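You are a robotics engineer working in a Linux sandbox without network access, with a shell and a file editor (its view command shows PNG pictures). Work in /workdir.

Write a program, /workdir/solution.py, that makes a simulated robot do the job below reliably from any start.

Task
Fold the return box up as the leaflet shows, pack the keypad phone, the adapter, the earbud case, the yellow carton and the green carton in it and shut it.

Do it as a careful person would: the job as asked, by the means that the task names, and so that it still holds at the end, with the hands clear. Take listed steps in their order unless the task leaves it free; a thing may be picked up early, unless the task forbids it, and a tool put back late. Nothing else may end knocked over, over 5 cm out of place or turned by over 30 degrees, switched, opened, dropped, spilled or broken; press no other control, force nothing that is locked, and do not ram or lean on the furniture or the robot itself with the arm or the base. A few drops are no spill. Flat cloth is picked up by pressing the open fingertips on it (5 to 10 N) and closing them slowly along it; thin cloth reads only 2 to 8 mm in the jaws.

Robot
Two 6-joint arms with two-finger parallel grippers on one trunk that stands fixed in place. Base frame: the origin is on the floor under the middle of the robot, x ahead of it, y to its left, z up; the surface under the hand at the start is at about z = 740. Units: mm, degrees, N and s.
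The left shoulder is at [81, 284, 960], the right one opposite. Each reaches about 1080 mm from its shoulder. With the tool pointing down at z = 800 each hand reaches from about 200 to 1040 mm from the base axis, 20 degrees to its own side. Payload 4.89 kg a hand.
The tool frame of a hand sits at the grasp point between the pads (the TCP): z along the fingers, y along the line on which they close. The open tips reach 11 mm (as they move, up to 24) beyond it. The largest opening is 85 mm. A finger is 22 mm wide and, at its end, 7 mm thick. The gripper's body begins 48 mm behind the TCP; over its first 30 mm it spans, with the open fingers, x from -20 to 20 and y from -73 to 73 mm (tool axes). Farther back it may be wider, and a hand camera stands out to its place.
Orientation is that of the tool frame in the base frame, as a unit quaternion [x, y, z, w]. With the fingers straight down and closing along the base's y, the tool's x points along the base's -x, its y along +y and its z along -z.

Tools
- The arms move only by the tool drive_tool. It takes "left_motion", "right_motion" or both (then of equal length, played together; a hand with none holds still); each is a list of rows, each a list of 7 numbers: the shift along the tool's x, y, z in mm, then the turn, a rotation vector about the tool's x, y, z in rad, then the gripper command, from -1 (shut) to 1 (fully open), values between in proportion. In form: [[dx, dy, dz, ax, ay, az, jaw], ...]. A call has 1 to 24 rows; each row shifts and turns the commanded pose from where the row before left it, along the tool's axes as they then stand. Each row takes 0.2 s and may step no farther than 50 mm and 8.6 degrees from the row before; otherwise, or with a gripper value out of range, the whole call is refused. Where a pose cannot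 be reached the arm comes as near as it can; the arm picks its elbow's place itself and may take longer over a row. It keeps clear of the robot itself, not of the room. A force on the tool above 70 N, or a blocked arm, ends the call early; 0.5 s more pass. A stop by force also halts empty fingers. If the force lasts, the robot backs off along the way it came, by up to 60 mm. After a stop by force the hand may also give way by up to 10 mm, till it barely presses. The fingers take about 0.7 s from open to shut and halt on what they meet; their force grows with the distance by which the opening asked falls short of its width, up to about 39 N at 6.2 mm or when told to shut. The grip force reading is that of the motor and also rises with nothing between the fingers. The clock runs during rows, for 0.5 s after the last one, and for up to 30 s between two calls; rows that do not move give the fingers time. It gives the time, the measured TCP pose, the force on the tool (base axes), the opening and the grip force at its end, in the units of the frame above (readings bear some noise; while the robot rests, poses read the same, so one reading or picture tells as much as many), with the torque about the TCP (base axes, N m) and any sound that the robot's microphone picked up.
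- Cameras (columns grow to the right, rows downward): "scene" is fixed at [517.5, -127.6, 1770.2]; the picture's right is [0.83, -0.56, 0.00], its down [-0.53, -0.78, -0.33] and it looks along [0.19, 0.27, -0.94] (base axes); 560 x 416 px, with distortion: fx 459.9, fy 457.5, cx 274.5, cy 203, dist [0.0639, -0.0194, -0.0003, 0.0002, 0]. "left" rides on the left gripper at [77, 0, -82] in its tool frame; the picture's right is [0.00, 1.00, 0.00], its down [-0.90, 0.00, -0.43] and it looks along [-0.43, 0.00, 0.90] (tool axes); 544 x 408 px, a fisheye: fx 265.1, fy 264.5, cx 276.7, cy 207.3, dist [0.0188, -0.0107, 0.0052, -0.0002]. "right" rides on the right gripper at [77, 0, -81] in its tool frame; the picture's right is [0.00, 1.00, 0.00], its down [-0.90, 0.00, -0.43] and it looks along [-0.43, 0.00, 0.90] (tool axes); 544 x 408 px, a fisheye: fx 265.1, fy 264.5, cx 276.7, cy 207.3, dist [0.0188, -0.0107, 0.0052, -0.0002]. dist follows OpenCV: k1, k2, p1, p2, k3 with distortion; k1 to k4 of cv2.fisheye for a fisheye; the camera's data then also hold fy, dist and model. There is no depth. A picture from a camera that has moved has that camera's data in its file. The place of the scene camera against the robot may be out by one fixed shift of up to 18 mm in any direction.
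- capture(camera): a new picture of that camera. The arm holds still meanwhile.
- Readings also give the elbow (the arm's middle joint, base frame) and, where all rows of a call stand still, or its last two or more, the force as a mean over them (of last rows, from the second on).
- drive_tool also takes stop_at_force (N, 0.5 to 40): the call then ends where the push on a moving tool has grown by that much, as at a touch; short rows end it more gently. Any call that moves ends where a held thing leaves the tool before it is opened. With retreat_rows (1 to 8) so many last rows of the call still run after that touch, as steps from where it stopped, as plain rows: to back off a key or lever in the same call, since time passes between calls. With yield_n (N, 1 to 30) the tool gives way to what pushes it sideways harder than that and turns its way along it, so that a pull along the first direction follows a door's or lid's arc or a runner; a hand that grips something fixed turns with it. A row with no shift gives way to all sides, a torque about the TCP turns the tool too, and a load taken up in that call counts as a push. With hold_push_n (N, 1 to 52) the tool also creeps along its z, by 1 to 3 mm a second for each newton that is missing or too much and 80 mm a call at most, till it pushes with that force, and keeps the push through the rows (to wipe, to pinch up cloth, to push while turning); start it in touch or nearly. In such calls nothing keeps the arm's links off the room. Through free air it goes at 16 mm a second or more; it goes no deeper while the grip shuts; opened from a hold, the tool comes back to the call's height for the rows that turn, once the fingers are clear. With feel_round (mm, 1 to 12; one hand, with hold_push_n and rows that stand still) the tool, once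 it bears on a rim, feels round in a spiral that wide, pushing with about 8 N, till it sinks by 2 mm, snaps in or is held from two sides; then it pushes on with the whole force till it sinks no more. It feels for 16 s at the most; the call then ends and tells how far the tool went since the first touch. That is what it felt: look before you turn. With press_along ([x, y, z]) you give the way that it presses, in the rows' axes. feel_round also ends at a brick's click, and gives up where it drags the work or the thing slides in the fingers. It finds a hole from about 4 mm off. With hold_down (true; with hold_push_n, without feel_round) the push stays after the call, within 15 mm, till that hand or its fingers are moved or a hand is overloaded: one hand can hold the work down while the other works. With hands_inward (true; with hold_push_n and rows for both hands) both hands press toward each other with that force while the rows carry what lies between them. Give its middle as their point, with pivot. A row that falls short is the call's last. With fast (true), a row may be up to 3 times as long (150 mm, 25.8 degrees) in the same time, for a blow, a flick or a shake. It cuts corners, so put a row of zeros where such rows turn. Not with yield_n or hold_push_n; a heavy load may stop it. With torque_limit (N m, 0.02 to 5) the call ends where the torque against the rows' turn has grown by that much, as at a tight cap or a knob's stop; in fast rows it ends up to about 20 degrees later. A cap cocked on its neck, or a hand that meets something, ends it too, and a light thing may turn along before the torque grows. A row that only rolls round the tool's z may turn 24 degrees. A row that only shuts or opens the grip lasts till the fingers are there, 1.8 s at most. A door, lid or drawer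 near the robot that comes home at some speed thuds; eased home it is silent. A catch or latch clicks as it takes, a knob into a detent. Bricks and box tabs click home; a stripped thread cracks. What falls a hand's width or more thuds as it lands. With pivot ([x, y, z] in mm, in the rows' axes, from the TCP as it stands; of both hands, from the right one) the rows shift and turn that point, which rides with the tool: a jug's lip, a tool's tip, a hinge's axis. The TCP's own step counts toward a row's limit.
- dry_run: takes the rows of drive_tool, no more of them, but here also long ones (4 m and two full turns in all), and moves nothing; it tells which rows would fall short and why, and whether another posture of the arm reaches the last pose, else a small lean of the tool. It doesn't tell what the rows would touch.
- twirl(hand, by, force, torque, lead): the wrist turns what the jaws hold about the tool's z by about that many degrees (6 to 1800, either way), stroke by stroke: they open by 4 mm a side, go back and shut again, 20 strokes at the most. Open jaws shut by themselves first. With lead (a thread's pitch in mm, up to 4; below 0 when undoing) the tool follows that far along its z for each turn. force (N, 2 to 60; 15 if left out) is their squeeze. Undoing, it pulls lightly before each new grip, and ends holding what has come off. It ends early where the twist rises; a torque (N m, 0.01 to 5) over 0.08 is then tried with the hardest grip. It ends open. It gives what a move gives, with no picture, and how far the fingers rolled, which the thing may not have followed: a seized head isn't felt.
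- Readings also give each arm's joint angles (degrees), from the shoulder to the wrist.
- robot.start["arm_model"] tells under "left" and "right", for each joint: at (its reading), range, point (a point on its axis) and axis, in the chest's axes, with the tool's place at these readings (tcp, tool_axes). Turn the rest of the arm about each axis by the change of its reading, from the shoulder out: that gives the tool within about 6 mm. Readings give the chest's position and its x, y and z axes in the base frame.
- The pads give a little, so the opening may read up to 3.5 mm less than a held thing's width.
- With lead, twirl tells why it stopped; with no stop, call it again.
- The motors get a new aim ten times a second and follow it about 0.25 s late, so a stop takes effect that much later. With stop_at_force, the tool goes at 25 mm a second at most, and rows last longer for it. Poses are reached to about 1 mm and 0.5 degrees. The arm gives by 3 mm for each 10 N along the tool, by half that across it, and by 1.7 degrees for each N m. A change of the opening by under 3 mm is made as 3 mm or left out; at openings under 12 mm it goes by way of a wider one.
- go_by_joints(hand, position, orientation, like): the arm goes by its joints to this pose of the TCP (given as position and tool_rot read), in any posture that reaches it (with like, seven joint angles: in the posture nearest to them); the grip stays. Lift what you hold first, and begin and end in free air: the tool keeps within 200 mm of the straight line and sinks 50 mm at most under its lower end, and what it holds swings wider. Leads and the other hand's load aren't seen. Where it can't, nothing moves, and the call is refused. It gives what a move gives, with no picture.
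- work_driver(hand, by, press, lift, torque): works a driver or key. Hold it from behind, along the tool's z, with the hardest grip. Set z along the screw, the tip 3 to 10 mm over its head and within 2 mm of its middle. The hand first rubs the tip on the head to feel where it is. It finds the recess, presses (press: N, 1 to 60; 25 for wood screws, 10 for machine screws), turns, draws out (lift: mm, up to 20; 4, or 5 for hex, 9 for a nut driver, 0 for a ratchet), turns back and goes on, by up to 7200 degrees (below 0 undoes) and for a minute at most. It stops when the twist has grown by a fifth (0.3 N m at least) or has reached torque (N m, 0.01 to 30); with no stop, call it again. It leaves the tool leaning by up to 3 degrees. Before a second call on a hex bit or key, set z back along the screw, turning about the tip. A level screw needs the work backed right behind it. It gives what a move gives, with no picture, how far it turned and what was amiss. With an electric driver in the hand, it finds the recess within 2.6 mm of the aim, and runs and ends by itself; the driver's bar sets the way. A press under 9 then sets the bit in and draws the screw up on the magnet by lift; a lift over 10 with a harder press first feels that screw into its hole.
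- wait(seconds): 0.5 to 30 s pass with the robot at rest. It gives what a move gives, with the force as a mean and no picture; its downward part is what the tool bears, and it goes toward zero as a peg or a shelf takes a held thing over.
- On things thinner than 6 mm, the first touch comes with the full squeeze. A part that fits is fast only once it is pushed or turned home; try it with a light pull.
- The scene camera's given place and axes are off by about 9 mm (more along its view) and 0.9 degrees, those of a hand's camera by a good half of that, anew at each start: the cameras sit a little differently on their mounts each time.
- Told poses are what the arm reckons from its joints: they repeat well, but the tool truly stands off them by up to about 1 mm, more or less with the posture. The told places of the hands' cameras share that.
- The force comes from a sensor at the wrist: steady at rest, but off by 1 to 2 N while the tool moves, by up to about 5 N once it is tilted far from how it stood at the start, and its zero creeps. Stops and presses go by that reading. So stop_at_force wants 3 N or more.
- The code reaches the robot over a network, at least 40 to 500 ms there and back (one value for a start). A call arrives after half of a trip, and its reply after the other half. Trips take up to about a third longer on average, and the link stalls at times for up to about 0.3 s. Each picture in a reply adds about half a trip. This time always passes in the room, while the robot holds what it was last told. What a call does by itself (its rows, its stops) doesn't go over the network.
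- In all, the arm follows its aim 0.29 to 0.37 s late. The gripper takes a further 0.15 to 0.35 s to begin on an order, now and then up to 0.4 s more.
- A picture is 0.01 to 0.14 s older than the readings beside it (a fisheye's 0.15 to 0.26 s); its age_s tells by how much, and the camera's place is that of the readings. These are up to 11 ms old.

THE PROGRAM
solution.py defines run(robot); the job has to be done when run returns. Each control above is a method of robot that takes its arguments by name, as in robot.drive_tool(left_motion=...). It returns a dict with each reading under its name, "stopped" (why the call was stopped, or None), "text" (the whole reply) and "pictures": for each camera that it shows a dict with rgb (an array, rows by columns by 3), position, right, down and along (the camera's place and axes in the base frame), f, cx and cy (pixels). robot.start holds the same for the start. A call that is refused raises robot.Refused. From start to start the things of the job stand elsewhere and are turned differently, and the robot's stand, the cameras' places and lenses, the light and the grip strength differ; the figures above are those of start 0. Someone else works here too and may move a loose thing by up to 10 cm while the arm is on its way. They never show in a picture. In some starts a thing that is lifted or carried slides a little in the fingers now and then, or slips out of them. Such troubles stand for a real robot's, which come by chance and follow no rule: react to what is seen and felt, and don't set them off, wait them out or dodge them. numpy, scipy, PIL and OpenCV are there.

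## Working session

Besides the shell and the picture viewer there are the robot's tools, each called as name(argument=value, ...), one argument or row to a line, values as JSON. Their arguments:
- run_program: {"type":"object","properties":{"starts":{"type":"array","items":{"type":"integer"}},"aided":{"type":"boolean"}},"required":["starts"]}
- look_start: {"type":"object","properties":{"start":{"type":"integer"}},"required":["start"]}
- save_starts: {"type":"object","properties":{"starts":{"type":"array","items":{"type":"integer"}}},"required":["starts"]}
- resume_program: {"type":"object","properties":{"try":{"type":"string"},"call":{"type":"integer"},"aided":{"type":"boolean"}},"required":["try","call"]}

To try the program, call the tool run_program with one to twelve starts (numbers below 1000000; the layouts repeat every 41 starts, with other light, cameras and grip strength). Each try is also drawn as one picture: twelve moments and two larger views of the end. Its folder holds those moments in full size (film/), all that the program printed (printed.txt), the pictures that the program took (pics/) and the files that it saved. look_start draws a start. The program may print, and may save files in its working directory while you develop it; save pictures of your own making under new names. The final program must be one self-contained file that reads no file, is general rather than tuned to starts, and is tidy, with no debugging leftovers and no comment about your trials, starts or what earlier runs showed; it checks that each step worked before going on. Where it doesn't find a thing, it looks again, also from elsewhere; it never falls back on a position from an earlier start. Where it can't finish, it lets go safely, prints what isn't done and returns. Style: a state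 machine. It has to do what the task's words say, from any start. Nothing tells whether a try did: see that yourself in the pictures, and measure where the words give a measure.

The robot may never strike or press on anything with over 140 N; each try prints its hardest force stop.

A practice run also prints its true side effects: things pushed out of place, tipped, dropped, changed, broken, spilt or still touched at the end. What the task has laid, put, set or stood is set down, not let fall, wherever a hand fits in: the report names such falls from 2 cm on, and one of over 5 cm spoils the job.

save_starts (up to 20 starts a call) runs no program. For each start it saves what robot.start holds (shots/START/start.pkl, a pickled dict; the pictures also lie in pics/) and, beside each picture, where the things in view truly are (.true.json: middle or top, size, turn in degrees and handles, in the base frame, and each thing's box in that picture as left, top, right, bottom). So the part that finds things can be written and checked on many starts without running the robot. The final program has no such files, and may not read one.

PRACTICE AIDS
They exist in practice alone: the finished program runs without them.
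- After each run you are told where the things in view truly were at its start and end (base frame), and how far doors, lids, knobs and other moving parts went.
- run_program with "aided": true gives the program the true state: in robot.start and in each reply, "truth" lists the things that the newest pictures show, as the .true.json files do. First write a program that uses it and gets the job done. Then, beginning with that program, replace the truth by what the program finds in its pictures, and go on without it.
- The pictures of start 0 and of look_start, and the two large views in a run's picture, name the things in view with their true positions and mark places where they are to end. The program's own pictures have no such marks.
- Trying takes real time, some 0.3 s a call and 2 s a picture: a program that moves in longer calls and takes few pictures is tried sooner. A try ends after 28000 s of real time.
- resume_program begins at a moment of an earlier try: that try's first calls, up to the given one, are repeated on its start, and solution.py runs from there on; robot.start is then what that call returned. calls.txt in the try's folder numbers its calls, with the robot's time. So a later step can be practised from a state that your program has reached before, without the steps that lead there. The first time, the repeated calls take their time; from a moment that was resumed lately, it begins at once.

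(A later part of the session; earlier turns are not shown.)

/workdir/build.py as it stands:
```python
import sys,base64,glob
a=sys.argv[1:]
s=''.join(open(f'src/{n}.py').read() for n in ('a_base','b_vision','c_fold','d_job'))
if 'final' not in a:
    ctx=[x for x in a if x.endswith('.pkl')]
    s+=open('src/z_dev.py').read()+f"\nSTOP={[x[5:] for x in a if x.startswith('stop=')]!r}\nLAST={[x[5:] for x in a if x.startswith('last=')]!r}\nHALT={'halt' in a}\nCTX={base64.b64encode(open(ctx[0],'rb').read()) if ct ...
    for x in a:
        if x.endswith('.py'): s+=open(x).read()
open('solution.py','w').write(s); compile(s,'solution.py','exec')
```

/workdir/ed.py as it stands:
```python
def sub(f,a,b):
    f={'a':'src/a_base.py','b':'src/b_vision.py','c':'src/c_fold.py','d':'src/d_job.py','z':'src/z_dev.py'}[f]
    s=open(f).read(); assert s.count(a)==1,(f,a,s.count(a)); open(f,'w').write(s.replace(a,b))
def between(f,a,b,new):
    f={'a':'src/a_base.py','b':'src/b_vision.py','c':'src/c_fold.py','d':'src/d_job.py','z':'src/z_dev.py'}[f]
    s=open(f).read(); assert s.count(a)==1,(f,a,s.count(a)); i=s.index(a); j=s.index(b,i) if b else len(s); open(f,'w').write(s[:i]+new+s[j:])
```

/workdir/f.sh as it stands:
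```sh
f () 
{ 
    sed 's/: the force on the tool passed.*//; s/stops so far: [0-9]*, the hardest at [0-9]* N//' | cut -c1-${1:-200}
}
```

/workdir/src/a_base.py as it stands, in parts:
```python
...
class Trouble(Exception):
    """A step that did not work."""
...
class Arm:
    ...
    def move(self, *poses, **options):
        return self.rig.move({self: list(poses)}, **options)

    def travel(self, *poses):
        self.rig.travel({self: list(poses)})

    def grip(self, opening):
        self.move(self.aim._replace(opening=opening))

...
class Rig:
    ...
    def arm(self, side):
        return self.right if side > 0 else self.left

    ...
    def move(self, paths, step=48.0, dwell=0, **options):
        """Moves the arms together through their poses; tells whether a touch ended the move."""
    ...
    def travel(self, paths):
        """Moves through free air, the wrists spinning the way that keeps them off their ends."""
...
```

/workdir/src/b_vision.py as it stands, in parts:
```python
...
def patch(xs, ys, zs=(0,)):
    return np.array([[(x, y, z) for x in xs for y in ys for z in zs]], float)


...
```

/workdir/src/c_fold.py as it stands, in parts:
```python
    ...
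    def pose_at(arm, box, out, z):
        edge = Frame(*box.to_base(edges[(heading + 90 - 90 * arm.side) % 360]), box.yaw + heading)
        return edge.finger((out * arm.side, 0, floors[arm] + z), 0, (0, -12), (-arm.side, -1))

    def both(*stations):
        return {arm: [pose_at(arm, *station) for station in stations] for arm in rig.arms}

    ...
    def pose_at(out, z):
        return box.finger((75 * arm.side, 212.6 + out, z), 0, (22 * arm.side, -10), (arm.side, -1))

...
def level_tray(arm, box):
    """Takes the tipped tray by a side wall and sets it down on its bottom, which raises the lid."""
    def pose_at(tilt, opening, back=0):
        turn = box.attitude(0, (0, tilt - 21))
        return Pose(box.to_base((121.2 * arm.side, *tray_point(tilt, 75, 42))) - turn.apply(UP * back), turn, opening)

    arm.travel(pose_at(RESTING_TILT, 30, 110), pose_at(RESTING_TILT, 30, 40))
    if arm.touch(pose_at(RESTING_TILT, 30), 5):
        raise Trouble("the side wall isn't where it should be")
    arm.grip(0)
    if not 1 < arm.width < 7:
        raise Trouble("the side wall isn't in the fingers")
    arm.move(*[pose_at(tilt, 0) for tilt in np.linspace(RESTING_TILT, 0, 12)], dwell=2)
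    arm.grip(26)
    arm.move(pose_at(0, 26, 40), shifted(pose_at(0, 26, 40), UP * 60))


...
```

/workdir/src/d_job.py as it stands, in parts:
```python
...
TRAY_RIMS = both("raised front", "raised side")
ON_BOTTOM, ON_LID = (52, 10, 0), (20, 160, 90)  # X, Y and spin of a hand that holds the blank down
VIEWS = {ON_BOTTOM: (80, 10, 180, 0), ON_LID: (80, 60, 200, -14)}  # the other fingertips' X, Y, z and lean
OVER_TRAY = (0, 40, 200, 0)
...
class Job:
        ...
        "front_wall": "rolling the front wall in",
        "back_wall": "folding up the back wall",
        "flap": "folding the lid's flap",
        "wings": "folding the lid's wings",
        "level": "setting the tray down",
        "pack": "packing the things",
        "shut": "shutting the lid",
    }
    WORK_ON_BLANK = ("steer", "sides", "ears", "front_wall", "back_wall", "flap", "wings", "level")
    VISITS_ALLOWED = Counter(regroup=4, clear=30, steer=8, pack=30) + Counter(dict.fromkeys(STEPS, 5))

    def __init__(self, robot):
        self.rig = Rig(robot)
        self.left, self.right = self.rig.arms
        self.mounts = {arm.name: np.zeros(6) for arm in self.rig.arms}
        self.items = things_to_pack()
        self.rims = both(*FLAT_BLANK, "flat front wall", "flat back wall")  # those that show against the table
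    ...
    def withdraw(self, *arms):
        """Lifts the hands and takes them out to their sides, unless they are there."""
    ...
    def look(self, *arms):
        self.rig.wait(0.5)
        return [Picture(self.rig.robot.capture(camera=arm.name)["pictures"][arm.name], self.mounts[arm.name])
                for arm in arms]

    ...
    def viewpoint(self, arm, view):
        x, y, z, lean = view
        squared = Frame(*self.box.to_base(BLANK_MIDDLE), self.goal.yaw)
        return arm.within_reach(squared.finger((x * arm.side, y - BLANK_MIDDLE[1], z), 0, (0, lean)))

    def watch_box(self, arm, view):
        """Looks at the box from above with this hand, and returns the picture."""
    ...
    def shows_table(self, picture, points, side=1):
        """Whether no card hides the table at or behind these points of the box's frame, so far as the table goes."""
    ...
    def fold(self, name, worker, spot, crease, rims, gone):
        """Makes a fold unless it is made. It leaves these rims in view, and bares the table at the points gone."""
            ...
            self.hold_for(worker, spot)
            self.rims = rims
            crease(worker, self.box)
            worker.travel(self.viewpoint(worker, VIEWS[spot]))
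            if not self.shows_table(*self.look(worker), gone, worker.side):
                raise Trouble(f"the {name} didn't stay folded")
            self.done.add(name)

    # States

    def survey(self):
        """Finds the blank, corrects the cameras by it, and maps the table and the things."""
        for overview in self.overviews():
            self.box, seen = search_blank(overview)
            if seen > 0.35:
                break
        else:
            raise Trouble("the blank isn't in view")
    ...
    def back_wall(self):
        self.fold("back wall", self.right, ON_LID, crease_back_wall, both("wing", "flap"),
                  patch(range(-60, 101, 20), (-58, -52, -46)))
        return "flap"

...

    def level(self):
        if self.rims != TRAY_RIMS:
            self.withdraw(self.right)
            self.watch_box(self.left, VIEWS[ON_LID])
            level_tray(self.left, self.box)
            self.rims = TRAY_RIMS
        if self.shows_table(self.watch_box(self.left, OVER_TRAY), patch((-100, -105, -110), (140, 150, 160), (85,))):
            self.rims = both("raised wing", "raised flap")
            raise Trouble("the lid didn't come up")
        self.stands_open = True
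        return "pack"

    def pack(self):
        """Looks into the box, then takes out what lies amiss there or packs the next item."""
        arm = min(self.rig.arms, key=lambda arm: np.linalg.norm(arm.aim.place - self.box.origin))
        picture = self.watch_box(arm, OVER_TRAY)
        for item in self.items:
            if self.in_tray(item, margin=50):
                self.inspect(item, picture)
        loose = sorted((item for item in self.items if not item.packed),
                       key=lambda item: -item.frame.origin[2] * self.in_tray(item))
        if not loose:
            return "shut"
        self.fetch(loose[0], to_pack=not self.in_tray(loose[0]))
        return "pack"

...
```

```bash
cd /workdir && . ./f.sh; grep -E '===|!!!|END|[A-Z]=' runs/072_start94/log.txt | f 150 | head -90
```

```text
=== back_wall after call 252 [0] box [624.0 -0.1 740.0 -89.2]
256 [501] withdraw  r[379.3 -68.9 239.8] F[-0.2 -0.1 -0.1] w0  LFE=90 LS=90
267 [527] crease_back_wall  r[40.2 77.1 148.4] F[-0.7 -0.4 6.9] w0  BW=88 FW=91 LBE=89 box[0.2 59.5]0.3 tilt88
269 [531] crease_back_wall  r[39.9 -51.0 155.9] F[-0.4 0.3 0.9] w0  BW=43 FW=89 LBE=86 box[-0.3 16.5]0.3 tilt43
!!! injected after crease_back_wall
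=== regroup after call 275 [543] box [623.5 0.5 740.0 -89.3]
=== clear after call 284 [555] box [624.6 0.5 740.0 -89.3]
=== back_wall after call 284 [555] box [624.6 0.5 740.0 -89.3]
299 [591] crease_back_wall  r[40.1 71.3 151.9] F[3.0 -22.7 17.9] w0  BW=90 IW=96 L=10 LBE=90 WT=83 box[0.4 71.7]0.3 tilt100
301 [595] crease_back_wall  r[40.3 -50.0 156.2] F[-0.2 0.2 0.3] w0  BW=46 L=0 LBE=86 box[-0.3 18.7]0.3 tilt46
=== flap after call 303 [596] box [624.3 0.5 740.0 -89.3]
313 [614] fold_over  r[77.6 248.5 39.1] F[-0.9 14.0 0.6] w0  LF=24 box[-0.5 18.5]0.2 tilt46
314 [617] fold_over  r[77.1 252.6 26.4] F[-2.1 14.4 1.9] w0  LF=10 box[-0.5 18.5]0.2 tilt46
315 [620] fold_over  r[77.3 212.8 52.5] F[-0.0 4.6 0.9] w0  LF=106 box[-0.5 18.5]0.2 tilt46
316 [623] crease_flap  r[77.2 239.9 104.8] F[-0.4 -1.5 0.8] w0  LF=53 box[-0.5 18.5]0.2 tilt46
!!! injected after crease_flap
=== regroup after call 322 [636] box [624.5 0.3 740.0 -89.2]
=== clear after call 331 [650] box [625.7 0.7 740.0 -89.4]
=== flap after call 331 [650] box [625.7 0.7 740.0 -89.4]
350 [686] catch_edge  r[77.5 244.2 25.5] F[0.0 1.9 3.3] w0  LF=55 box[-0.2 18.5]0.5 tilt46
351 [687] catch_edge  r[77.3 241.9 25.5] F[0.0 2.0 3.4] w0  LF=61 box[-0.2 18.5]0.5 tilt46
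352 [688] catch_edge  r[77.1 239.8 25.4] F[-0.2 2.5 3.7] w0  LF=65 box[-0.2 18.5]0.5 tilt46
353 [692] fold_over  r[77.3 244.8 39.1] F[0.2 -1.3 0.5] w0  LF=53 box[-0.2 18.5]0.5 tilt46
355 [699] fold_over  r[77.1 213.6 52.5] F[-0.7 4.3 0.1] w0  LF=104 box[-0.2 18.5]0.5 tilt46
356 [701] crease_flap  r[76.8 241.0 104.1] F[-0.5 -1.5 0.3] w0  LF=56 box[-0.2 18.5]0.5 tilt46
=== wings after call 356 [701] box [625.5 0.6 740.0 -89.5]
366 [720] fold_over  r[157.7 161.4 37.1] F[13.8 -1.5 0.8] w0  RLW=24 box[-0.2 19.0]0.5 tilt46
367 [724] fold_over  r[160.0 161.4 24.0] F[11.8 -1.3 3.4] w0  RLW=7 box[-0.2 19.0]0.5 tilt46
368 [728] fold_over  r[102.7 161.9 30.3] F[3.6 -1.3 6.4] w0  RLW=172 box[-0.2 19.0]0.5 tilt46
370 [734] crease_wing  r[135.2 161.4 92.2] F[0.3 0.5 -0.1] w0  RLW=100 box[-0.2 19.0]0.5 tilt46
388 [772] fold_over  l[-158.4 161.9 38.2] F[-13.6 -1.9 -0.1] w0  LLW=24 box[1.3 19.5]1.1 tilt46
389 [776] fold_over  l[-160.9 161.7 24.8] F[-11.4 -1.3 3.7] w0  LLW=9 box[1.3 19.5]1.1 tilt46
390 [780] fold_over  l[-102.2 162.3 31.0] F[-4.2 -1.6 5.9] w0  LLW=172 box[1.3 19.5]1.1 tilt46
392 [786] crease_wing  l[-136.1 162.3 93.1] F[-0.5 -0.3 -0.4] w0  LLW=100 box[1.3 19.5]1.1 tilt46
!!! injected after crease_wing
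=== regroup after call 399 [801] box [625.5 2.3 740.0 -90.1]
=== clear after call 408 [813] box [625.7 2.7 740.0 -89.4]
=== wings after call 408 [813] box [625.7 2.7 740.0 -89.4]
432 [864] fold_over  l[-101.7 162.7 31.1] F[-3.7 -1.5 6.7] w0  LLW=172 box[-0.9 19.3]0.4 tilt46
434 [870] crease_wing  l[-134.7 162.4 92.9] F[-0.2 0.7 -1.2] w0  LLW=103 box[-0.9 19.3]0.4 tilt46
=== level after call 436 [873] box [626.7 -0.1 740.0 -89.4]
=== pack after call 451 [894] box [665.4 2.5 740.0 -89.4]
471 [926] carry  r[48.7 27.5 75.4] F[-0.2 0.5 -1.1] w44 g23  BW=44 box[-127.6 -13.6]-0.6 tilt44
=== pack after call 474 [933] box [660.0 2.6 740.0 -89.4]
488 [960] carry  l[3.0 -22.1 51.9] F[-0.5 0.2 -1.1] w44 g22 stopped in row BW=35 L=-2 box[167.7 28.2]32.2 tilt33
!!! said The adapter came down on something, and is taken out again.
=== pack after call 493 [972] box [659.5 129.8 740.0 -90.2]
!!! the box can't be made out
=== pack after call 530 [1021] box [659.5 129.8 740.0 -90.2]
!!! the box can't be made out
=== pack after call 567 [1070] box [659.5 129.8 740.0 -90.2]
!!! the box can't be made out
=== pack after call 604 [1125] box [659.5 129.8 740.0 -90.2]
!!! the box can't be made out
=== pack after call 641 [1177] box [659.5 129.8 740.0 -90.2]
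!!! the box can't be made out
=== pack after call 678 [1233] box [659.5 129.8 740.0 -90.2]
!!! the box can't be made out
=== pack after call 715 [1288] box [659.5 129.8 740.0 -90.2]
!!! the box can't be made out
=== pack after call 752 [1338] box [659.5 129.8 740.0 -90.2]
!!! the box can't be made out
=== pack after call 789 [1390] box [659.5 129.8 740.0 -90.2]
!!! the box can't be made out
=== pack after call 826 [1443] box [659.5 129.8 740.0 -90.2]
!!! the box can't be made out
=== pack after call 863 [1495] box [659.5 129.8 740.0 -90.2]
!!! the box can't be made out
=== pack after call 900 [1546] box [659.5 129.8 740.0 -90.2]
!!! the box can't be made out
=== pack after call 937 [1600] box [659.5 129.8 740.0 -90.2]
!!! the box can't be made out
=== pack after call 974 [1654] box [659.5 129.8 740.0 -90.2]
!!! the box can't be made out
=== pack after call 1011 [1704] box [659.5 129.8 740.0 -90.2]
!!! the box can't be made out
=== pack after call 1048 [1756] box [659.5 129.8 740.0 -90.2]
!!! the box can't be made out
=== pack after call 1085 [1808] box [659.5 129.8 740.0 -90.2]
!!! the box can't be made out
=== pack after call 1122 [1859] box [659.5 129.8 740.0 -90.2]
!!! the box can't be made out
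=== pack after call 1159 [1910] box [659.5 129.8 740.0 -90.2]
!!! the box can't be made out
=== pack after call 1196 [1961] box [659.5 129.8 740.0 -90.2]
!!! the box can't be made out
=== pack after call 1233 [2014] box [659.5 129.8 740.0 -90.2]
!!! the box can't be made out
=== pack after call 1270 [2069] box [659.5 129.8 740.0 -90.2]
!!! the box can't be made out
```

```bash
cd /workdir && python - <<'E'
from ed import *
between('d','''    def level(self):
''','''    def pack(self):''','''    def level(self):
        """Sets the tray down on its bottom, unless an interrupted go at that has left it there."""
        self.withdraw(self.right)
        if "tray" not in self.done or self.is_tipped():
            self.watch_box(self.left, VIEWS[ON_LID])
            self.done.add("tray")
            level_tray(self.left, self.box)
            if self.is_tipped():
                raise Trouble("the tray is still tipped")
        self.rims, self.stands_open = TRAY_RIMS, True
        return "pack"

''')
sub('d','''    # States
''','''    def is_tipped(self):
        self.left.travel(self.viewpoint(self.left, OVER_TRAY))
        return self.shows_table(*self.look(self.left), UNDER_FRONT_WALL)

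    # States
''')
sub('d','''        self.fold("back wall", self.right, ON_LID, crease_back_wall, both("wing", "flap"),
                  patch(range(-60, 101, 20), (-58, -52, -46)))
''','''        self.fold("back wall", self.right, ON_LID, crease_back_wall, both("wing", "flap"), UNDER_FRONT_WALL)
''')
sub('d','''ON_BOTTOM, ON_LID =''','''UNDER_FRONT_WALL = patch(range(-60, 101, 20), (-58, -52, -46))  # table that is bared while the tray is tipped
ON_BOTTOM, ON_LID =''')
sub('d','''"flap", "wings", "level")''','''"flap", "wings")''')
sub('c','''    arm.grip(26)
    arm.move(pose_at(0, 26, 40)''','''    if arm.width < 1:
        raise Trouble("the side wall slipped out of the fingers")
    arm.grip(26)
    arm.move(pose_at(0, 26, 40)''')
E
grep -A14 '=== level' runs/068_start*/log.txt | grep level_tray | cut -c1-130
cat > x9.py <<'E'

_lt=level_tray
_n=[0]
def level_tray(arm,box):
    _n[0]+=1
    if _n[0]==1: return
    _lt(arm,box)
    if _n[0]==2: raise Trouble('injected after level_tray')
E
python build.py runs/068_start94/ctx_322.pkl x9.py last=pack
```

```text
runs/068_start101/log.txt-288 [514] level_tray  l[-120.2 45.1 120.1] F[-1.0 0.6 0.1] w30   box[2.5 16.8]0.5 tilt42
runs/068_start101/log.txt-289 [516] level_tray  l[-121.8 31.5 82.6] F[-1.1 0.4 0.8] w30   box[2.5 16.8]0.5 tilt42
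runs/068_start101/log.txt-291 [521] level_tray  l[-121.4 -14.5 43.5] F[-0.8 -0.0 -0.1] w3 g30  BW=40
runs/068_start101/log.txt-293 [524] level_tray  l[-121.3 -28.8 141.1] F[-0.8 -0.1 -1.2] w26  
runs/068_start105/log.txt-331 [631] level_tray  l[-121.4 44.9 120.1] F[-1.3 -0.2 0.9] w30   box[1.8 14.7]0.9 tilt42
runs/068_start105/log.txt-332 [633] level_tray  l[-121.0 31.6 82.7] F[-1.4 -0.2 0.5] w30   box[1.8 14.7]0.9 tilt42
runs/068_start105/log.txt-334 [639] level_tray  l[-121.1 -14.6 44.5] F[-0.9 -0.0 2.3] w3 g22   box[0.1 -1.4]-0.1 tilt1
runs/068_start105/log.txt-336 [642] level_tray  l[-121.0 -28.8 140.9] F[-0.7 0.1 -0.5] w26  
runs/068_start87/log.txt-317 [647] level_tray  l[-121.6 45.3 121.0] F[-0.7 1.0 0.3] w30   box[-1.4 17.8]0.4 tilt43
runs/068_start87/log.txt-318 [650] level_tray  l[-121.3 31.1 82.4] F[-1.3 0.6 -0.2] w30   box[-1.4 17.8]0.4 tilt43
runs/068_start87/log.txt-320 [655] level_tray  l[-121.9 -14.8 43.1] F[0.2 -2.6 -1.2] w3 g24  BW=41 box[-0.3 0.8]-0.6 tilt2
runs/068_start87/log.txt-322 [659] level_tray  l[-121.7 -28.9 140.7] F[0.3 -2.9 -1.5] w26  
runs/068_start94/log.txt-330 [662] level_tray  l[-120.4 45.3 119.6] F[0.1 0.7 -0.2] w30   box[-0.2 16.0]0.4 tilt43
runs/068_start94/log.txt-331 [665] level_tray  l[-121.2 31.0 82.5] F[-0.7 0.8 0.4] w30   box[-0.2 16.0]0.4 tilt43
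runs/068_start94/log.txt-333 [671] level_tray  l[-121.9 -14.7 43.7] F[-1.1 -0.7 -0.2] w3 g18  BW=41 box[-0.4 1.1]0.4 tilt1
runs/068_start94/log.txt-335 [674] level_tray  l[-121.3 -29.1 141.2] F[-0.2 -0.8 -1.1] w26  
```

resume_program(
  try="runs/068_start94",
  call=322,
  aided=true,
)

```text
start 94: the program ran to its end; ended at 731 s after 45 calls; force stops 0; side effects: none; picture: runs/073_start94/film.png
truly, at the start (base frame, mm): return box middle [696.0, 146.0, 741.0], turned 154.0 degrees; keypad phone middle [694.0, -218.0, 748.0], turned -92.0 degrees; return box inside top [695.0, 145.0, 743.0], turned 154.0 degrees; adapter middle [789.0, 344.0, 749.0], turned -168.0 degrees; earbud case middle [854.0, 448.0, 749.0], turned 166.0 degrees; yellow carton middle [800.0, -149.0, 749.0], turned -127.0 degrees; green carton middle [676.0, 423.0, 748.0], turned -140.0 degrees; return box lid flap middle [594.0, -59.0, 741.0], turned to 0.0 degrees (shut 90.0, open 0.0); return box right front ear middle [605.0, 283.0, 741.0], turned to 0.0 degrees (shut 90.0, open 0.0); return box lid middle [626.0, 5.0, 741.0], turned to 0.0 degrees (shut 90.0, open 0.0); return box inner wall middle [753.0, 261.0, 741.0], turned to 0.0 degrees (shut 90.0, open 0.0); return box wall top middle [742.0, 240.0, 741.0], turned to -0.0 degrees (shut 90.0, open 0.0); return box right lid wing middle [507.0, 61.0, 741.0], turned to 0.0 degrees (shut 90.0, open 0.0); return box right side middle [568.0, 209.0, 741.0], turned to 0.0 degrees (shut 90.0, open 0.0); return box front wall middle [732.0, 219.0, 741.0], turned to -0.0 degrees (shut 90.0, open 0.0); return box left lid wing middle [743.0, -56.0, 741.0], turned to 0.0 degrees (shut 90.0, open 0.0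)
truly, at the end (base frame, mm): return box middle [626.0, 0.0, 741.0], turned -89.0 degrees; keypad phone middle [654.0, -47.0, 751.0], turned -179.0 degrees; return box inside top [628.0, 0.0, 743.0], turned -89.0 degrees; adapter middle [789.0, 344.0, 749.0], turned -168.0 degrees; earbud case middle [854.0, 448.0, 749.0], turned 166.0 degrees; yellow carton middle [821.0, -254.0, 749.0], turned -127.0 degrees; green carton middle [676.0, 423.0, 748.0], turned -140.0 degrees; return box right back ear middle [685.0, -97.0, 762.0], turned to 87.5 degrees (shut 90.0, open 0.0); return box right side middle [627.0, -121.0, 762.0], turned to 90.3 degrees (shut 90.0, open 0.0); return box back wall middle [702.0, 1.0, 755.0], turned to 40.9 degrees (shut 90.0, open 0.0); return box wall top middle [568.0, -1.0, 783.0], turned to 81.5 degrees (shut 90.0, open 0.0); return box right lid wing middle [753.0, -113.0, 818.0], turned to 100.0 degrees (shut 90.0, open 0.0); return box lid middle [760.0, 2.0, 805.0], turned to -0.0 degrees (shut 90.0, open 0.0); return box inner wall middle [572.0, -1.0, 764.0], turned to 97.4 degrees (shut 90.0, open 0.0); return box front wall middle [565.0, -1.0, 762.0], turned to 89.3 degrees (shut 90.0, open 0.0); return box lid flap middle [800.0, 2.0, 857.0], turned to 53.7 degrees (shut 90.0, open 0.0)
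truly, parts that move: return box lid flap turns from 90 (shut) to 0 (open) degrees: 0 at the start, 0 to 106.8 on the way, 53.7 at the end; return box right front ear turns from 90 (shut) to 0 (open) degrees: 0 at the start, 0 to 89.5 on the way, 89.5 at the end; return box lid turns from 90 (shut) to 0 (open) degrees: 0 at the start, 0 to 0.1 on the way, -0 at the end; return box inner wall turns from 90 (shut) to 0 (open) degrees: 0 at the start, 0 to 97.6 on the way, 97.4 at the end; return box wall top turns from 90 (shut) to 0 (open) degrees: -0 at the start, -0 to 81.5 on the way, 81.5 at the end; return box right lid wing turns from 90 (shut) to 0 (open) degrees: 0 at the start, 0 to 172 on the way, 100 at the end; return box right side turns from 90 (shut) to 0 (open) degrees: 0 at the start, 0 to 90.4 on the way, 90.3 at the end; return box front wall turns from 90 (shut) to 0 (open) degrees: -0 at the start, -0 to 90.6 on the way, 89.3 at the end
Trouble in setting the tray down: the tray is still tipped
Trouble in setting the tray down: injected after level_tray
```

```bash
cd /workdir && . ./f.sh; cat runs/073_start94/log.txt | f 140 | head -70
```

```text
=== level after call 322 [0] box [625.3 2.1 740.0 -89.9]
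323 [651] lift  r[17.8 159.1 84.2] F[-0.2 -1.5 0.4] w0   box[1.1 16.7]0.9 tilt43
324 [652] withdraw  r[18.1 158.8 184.7] F[-0.5 -1.6 0.5] w0  IW=97 LS=90 box[1.1 16.7]0.9 tilt43
325 [656] withdraw  r[382.9 -65.4 238.2] F[0.0 0.4 0.5] w0  RS=90 box[1.1 16.7]0.9 tilt43
326 [658] watch_box  l[-79.8 54.3 223.8] F[0.1 -0.4 -0.3] w0   box[1.1 16.7]0.9 tilt43
327 [658] look   box[1.1 16.7]0.9 tilt43
328 [658] look left0  box[1.1 16.7]0.9 tilt43
329 [662] is_tipped  l[-0.3 40.4 224.0] F[-0.4 -0.5 -0.5] w0   box[-0.6 15.9]0.2 tilt43
330 [662] look   box[-0.6 15.9]0.2 tilt43
331 [662] look left1  box[-0.6 15.9]0.2 tilt43
!!! the tray is still tipped
332 [662] let_go   box[-0.6 15.9]0.2 tilt43
333 [670] withdraw  l[-380.4 -61.0 239.7] F[-0.1 0.3 -0.5] w0   box[-0.6 15.9]0.2 tilt43
=== level after call 333 [670] box [626.1 0.2 740.0 -89.2]
334 [672] is_tipped  l[1.0 39.6 223.9] F[-0.9 -0.1 -0.3] w0   box[-0.6 15.9]0.2 tilt43
335 [672] look   box[-0.6 15.9]0.2 tilt43
336 [672] look left2  box[-0.6 15.9]0.2 tilt43
337 [676] watch_box  l[-80.3 55.3 223.5] F[-0.6 -0.5 -0.6] w0   box[-0.6 15.9]0.2 tilt43
338 [676] look   box[-0.6 15.9]0.2 tilt43
339 [676] look left3  box[-0.6 15.9]0.2 tilt43
340 [680] level_tray  l[-121.0 44.7 120.1] F[-0.2 1.3 -0.8] w30   box[0.0 15.9]0.4 tilt43
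341 [683] level_tray  l[-120.9 31.7 82.3] F[0.1 1.2 0.1] w30   box[0.0 15.9]0.4 tilt43
342 [685] grip  l[-121.0 31.8 82.2] F[0.0 1.0 0.0] w3 g17   box[0.0 15.9]0.4 tilt43
343 [688] level_tray  l[-120.9 -14.3 43.7] F[-1.0 -0.5 -0.2] w3 g19  BW=41 box[0.8 -0.1]0.4 tilt1
344 [690] grip  l[-120.9 -14.3 43.8] F[-1.0 -0.5 -0.5] w26  
345 [692] level_tray  l[-121.6 -28.8 141.0] F[-0.4 -1.2 -0.9] w26  
!!! injected after level_tray
347 [695] withdraw  l[-121.6 -28.8 184.9] F[-0.7 -1.0 -0.8] w26  
348 [697] withdraw  l[-379.1 -62.6 238.8] F[-0.1 0.0 -0.5] w0  
=== level after call 348 [697] box [626.1 0.8 740.0 -89.4]
349 [700] is_tipped  l[0.4 39.3 223.4] F[-0.8 0.7 -0.5] w0  
351 [700] look left4 
=== pack after call 350 [700] box [626.1 0.8 740.0 -89.4]
    key[290  70   0]-3 ada[-341  167    0]-78 ear[-447  235    0]74 yel[258 191   0]-39 gre[-421   55    0]-50
352 [703] watch_box  l[-0.0 39.3 223.6] F[-0.7 0.3 -0.9] w0  
354 [703] look left5 
355 [708] withdraw  l[-381.5 -62.9 241.2] F[-0.2 0.7 -0.1] w0  
356 [710] pick  r[289.8 89.2 111.5] F[0.4 -0.4 0.2] w58  
358 [710] look right6 RFE=90
359 [713] pick  r[292.3 71.4 52.2] F[0.0 0.7 0.6] w58  
360 [716] pick  r[292.7 71.5 25.6] F[0.0 0.5 0.4] w58  
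361 [718] grip  r[292.7 71.4 25.6] F[0.0 0.3 0.7] w44 g23  
362 [719] carry  r[293.0 71.0 75.3] F[-0.1 0.3 -1.1] w44 g23  
363 [722] carry  r[214.9 27.4 75.0] F[0.4 0.7 -0.7] w44 g23  
364 [724] carry  r[47.7 26.9 74.9] F[0.3 0.3 -0.9] w44 g23  
365 [728] carry  r[48.3 27.3 28.6] F[-0.2 -0.1 0.7] w44 g23 stopped in row 
366 [729] grip  r[48.3 27.3 28.6] F[0.4 -0.1 0.2] w54  
367 [731] release  r[48.4 27.3 113.8] F[0.0 0.1 -0.2] w54  
END 730.7 BW=41 FW=89 IW=97 LBE=86 LF=54 LLW=100 LS=90 RBE=88 RFE=90 RLW=100 RS=90 WT=82
```

```bash
cd /workdir && rm -rf src_073 && cp -r src src_073 && python build.py final && awk 'length>120' solution.py; grep -nE 'open\(|pickle|truth' solution.py; wc -l solution.py
```

```text
1686 solution.py
```

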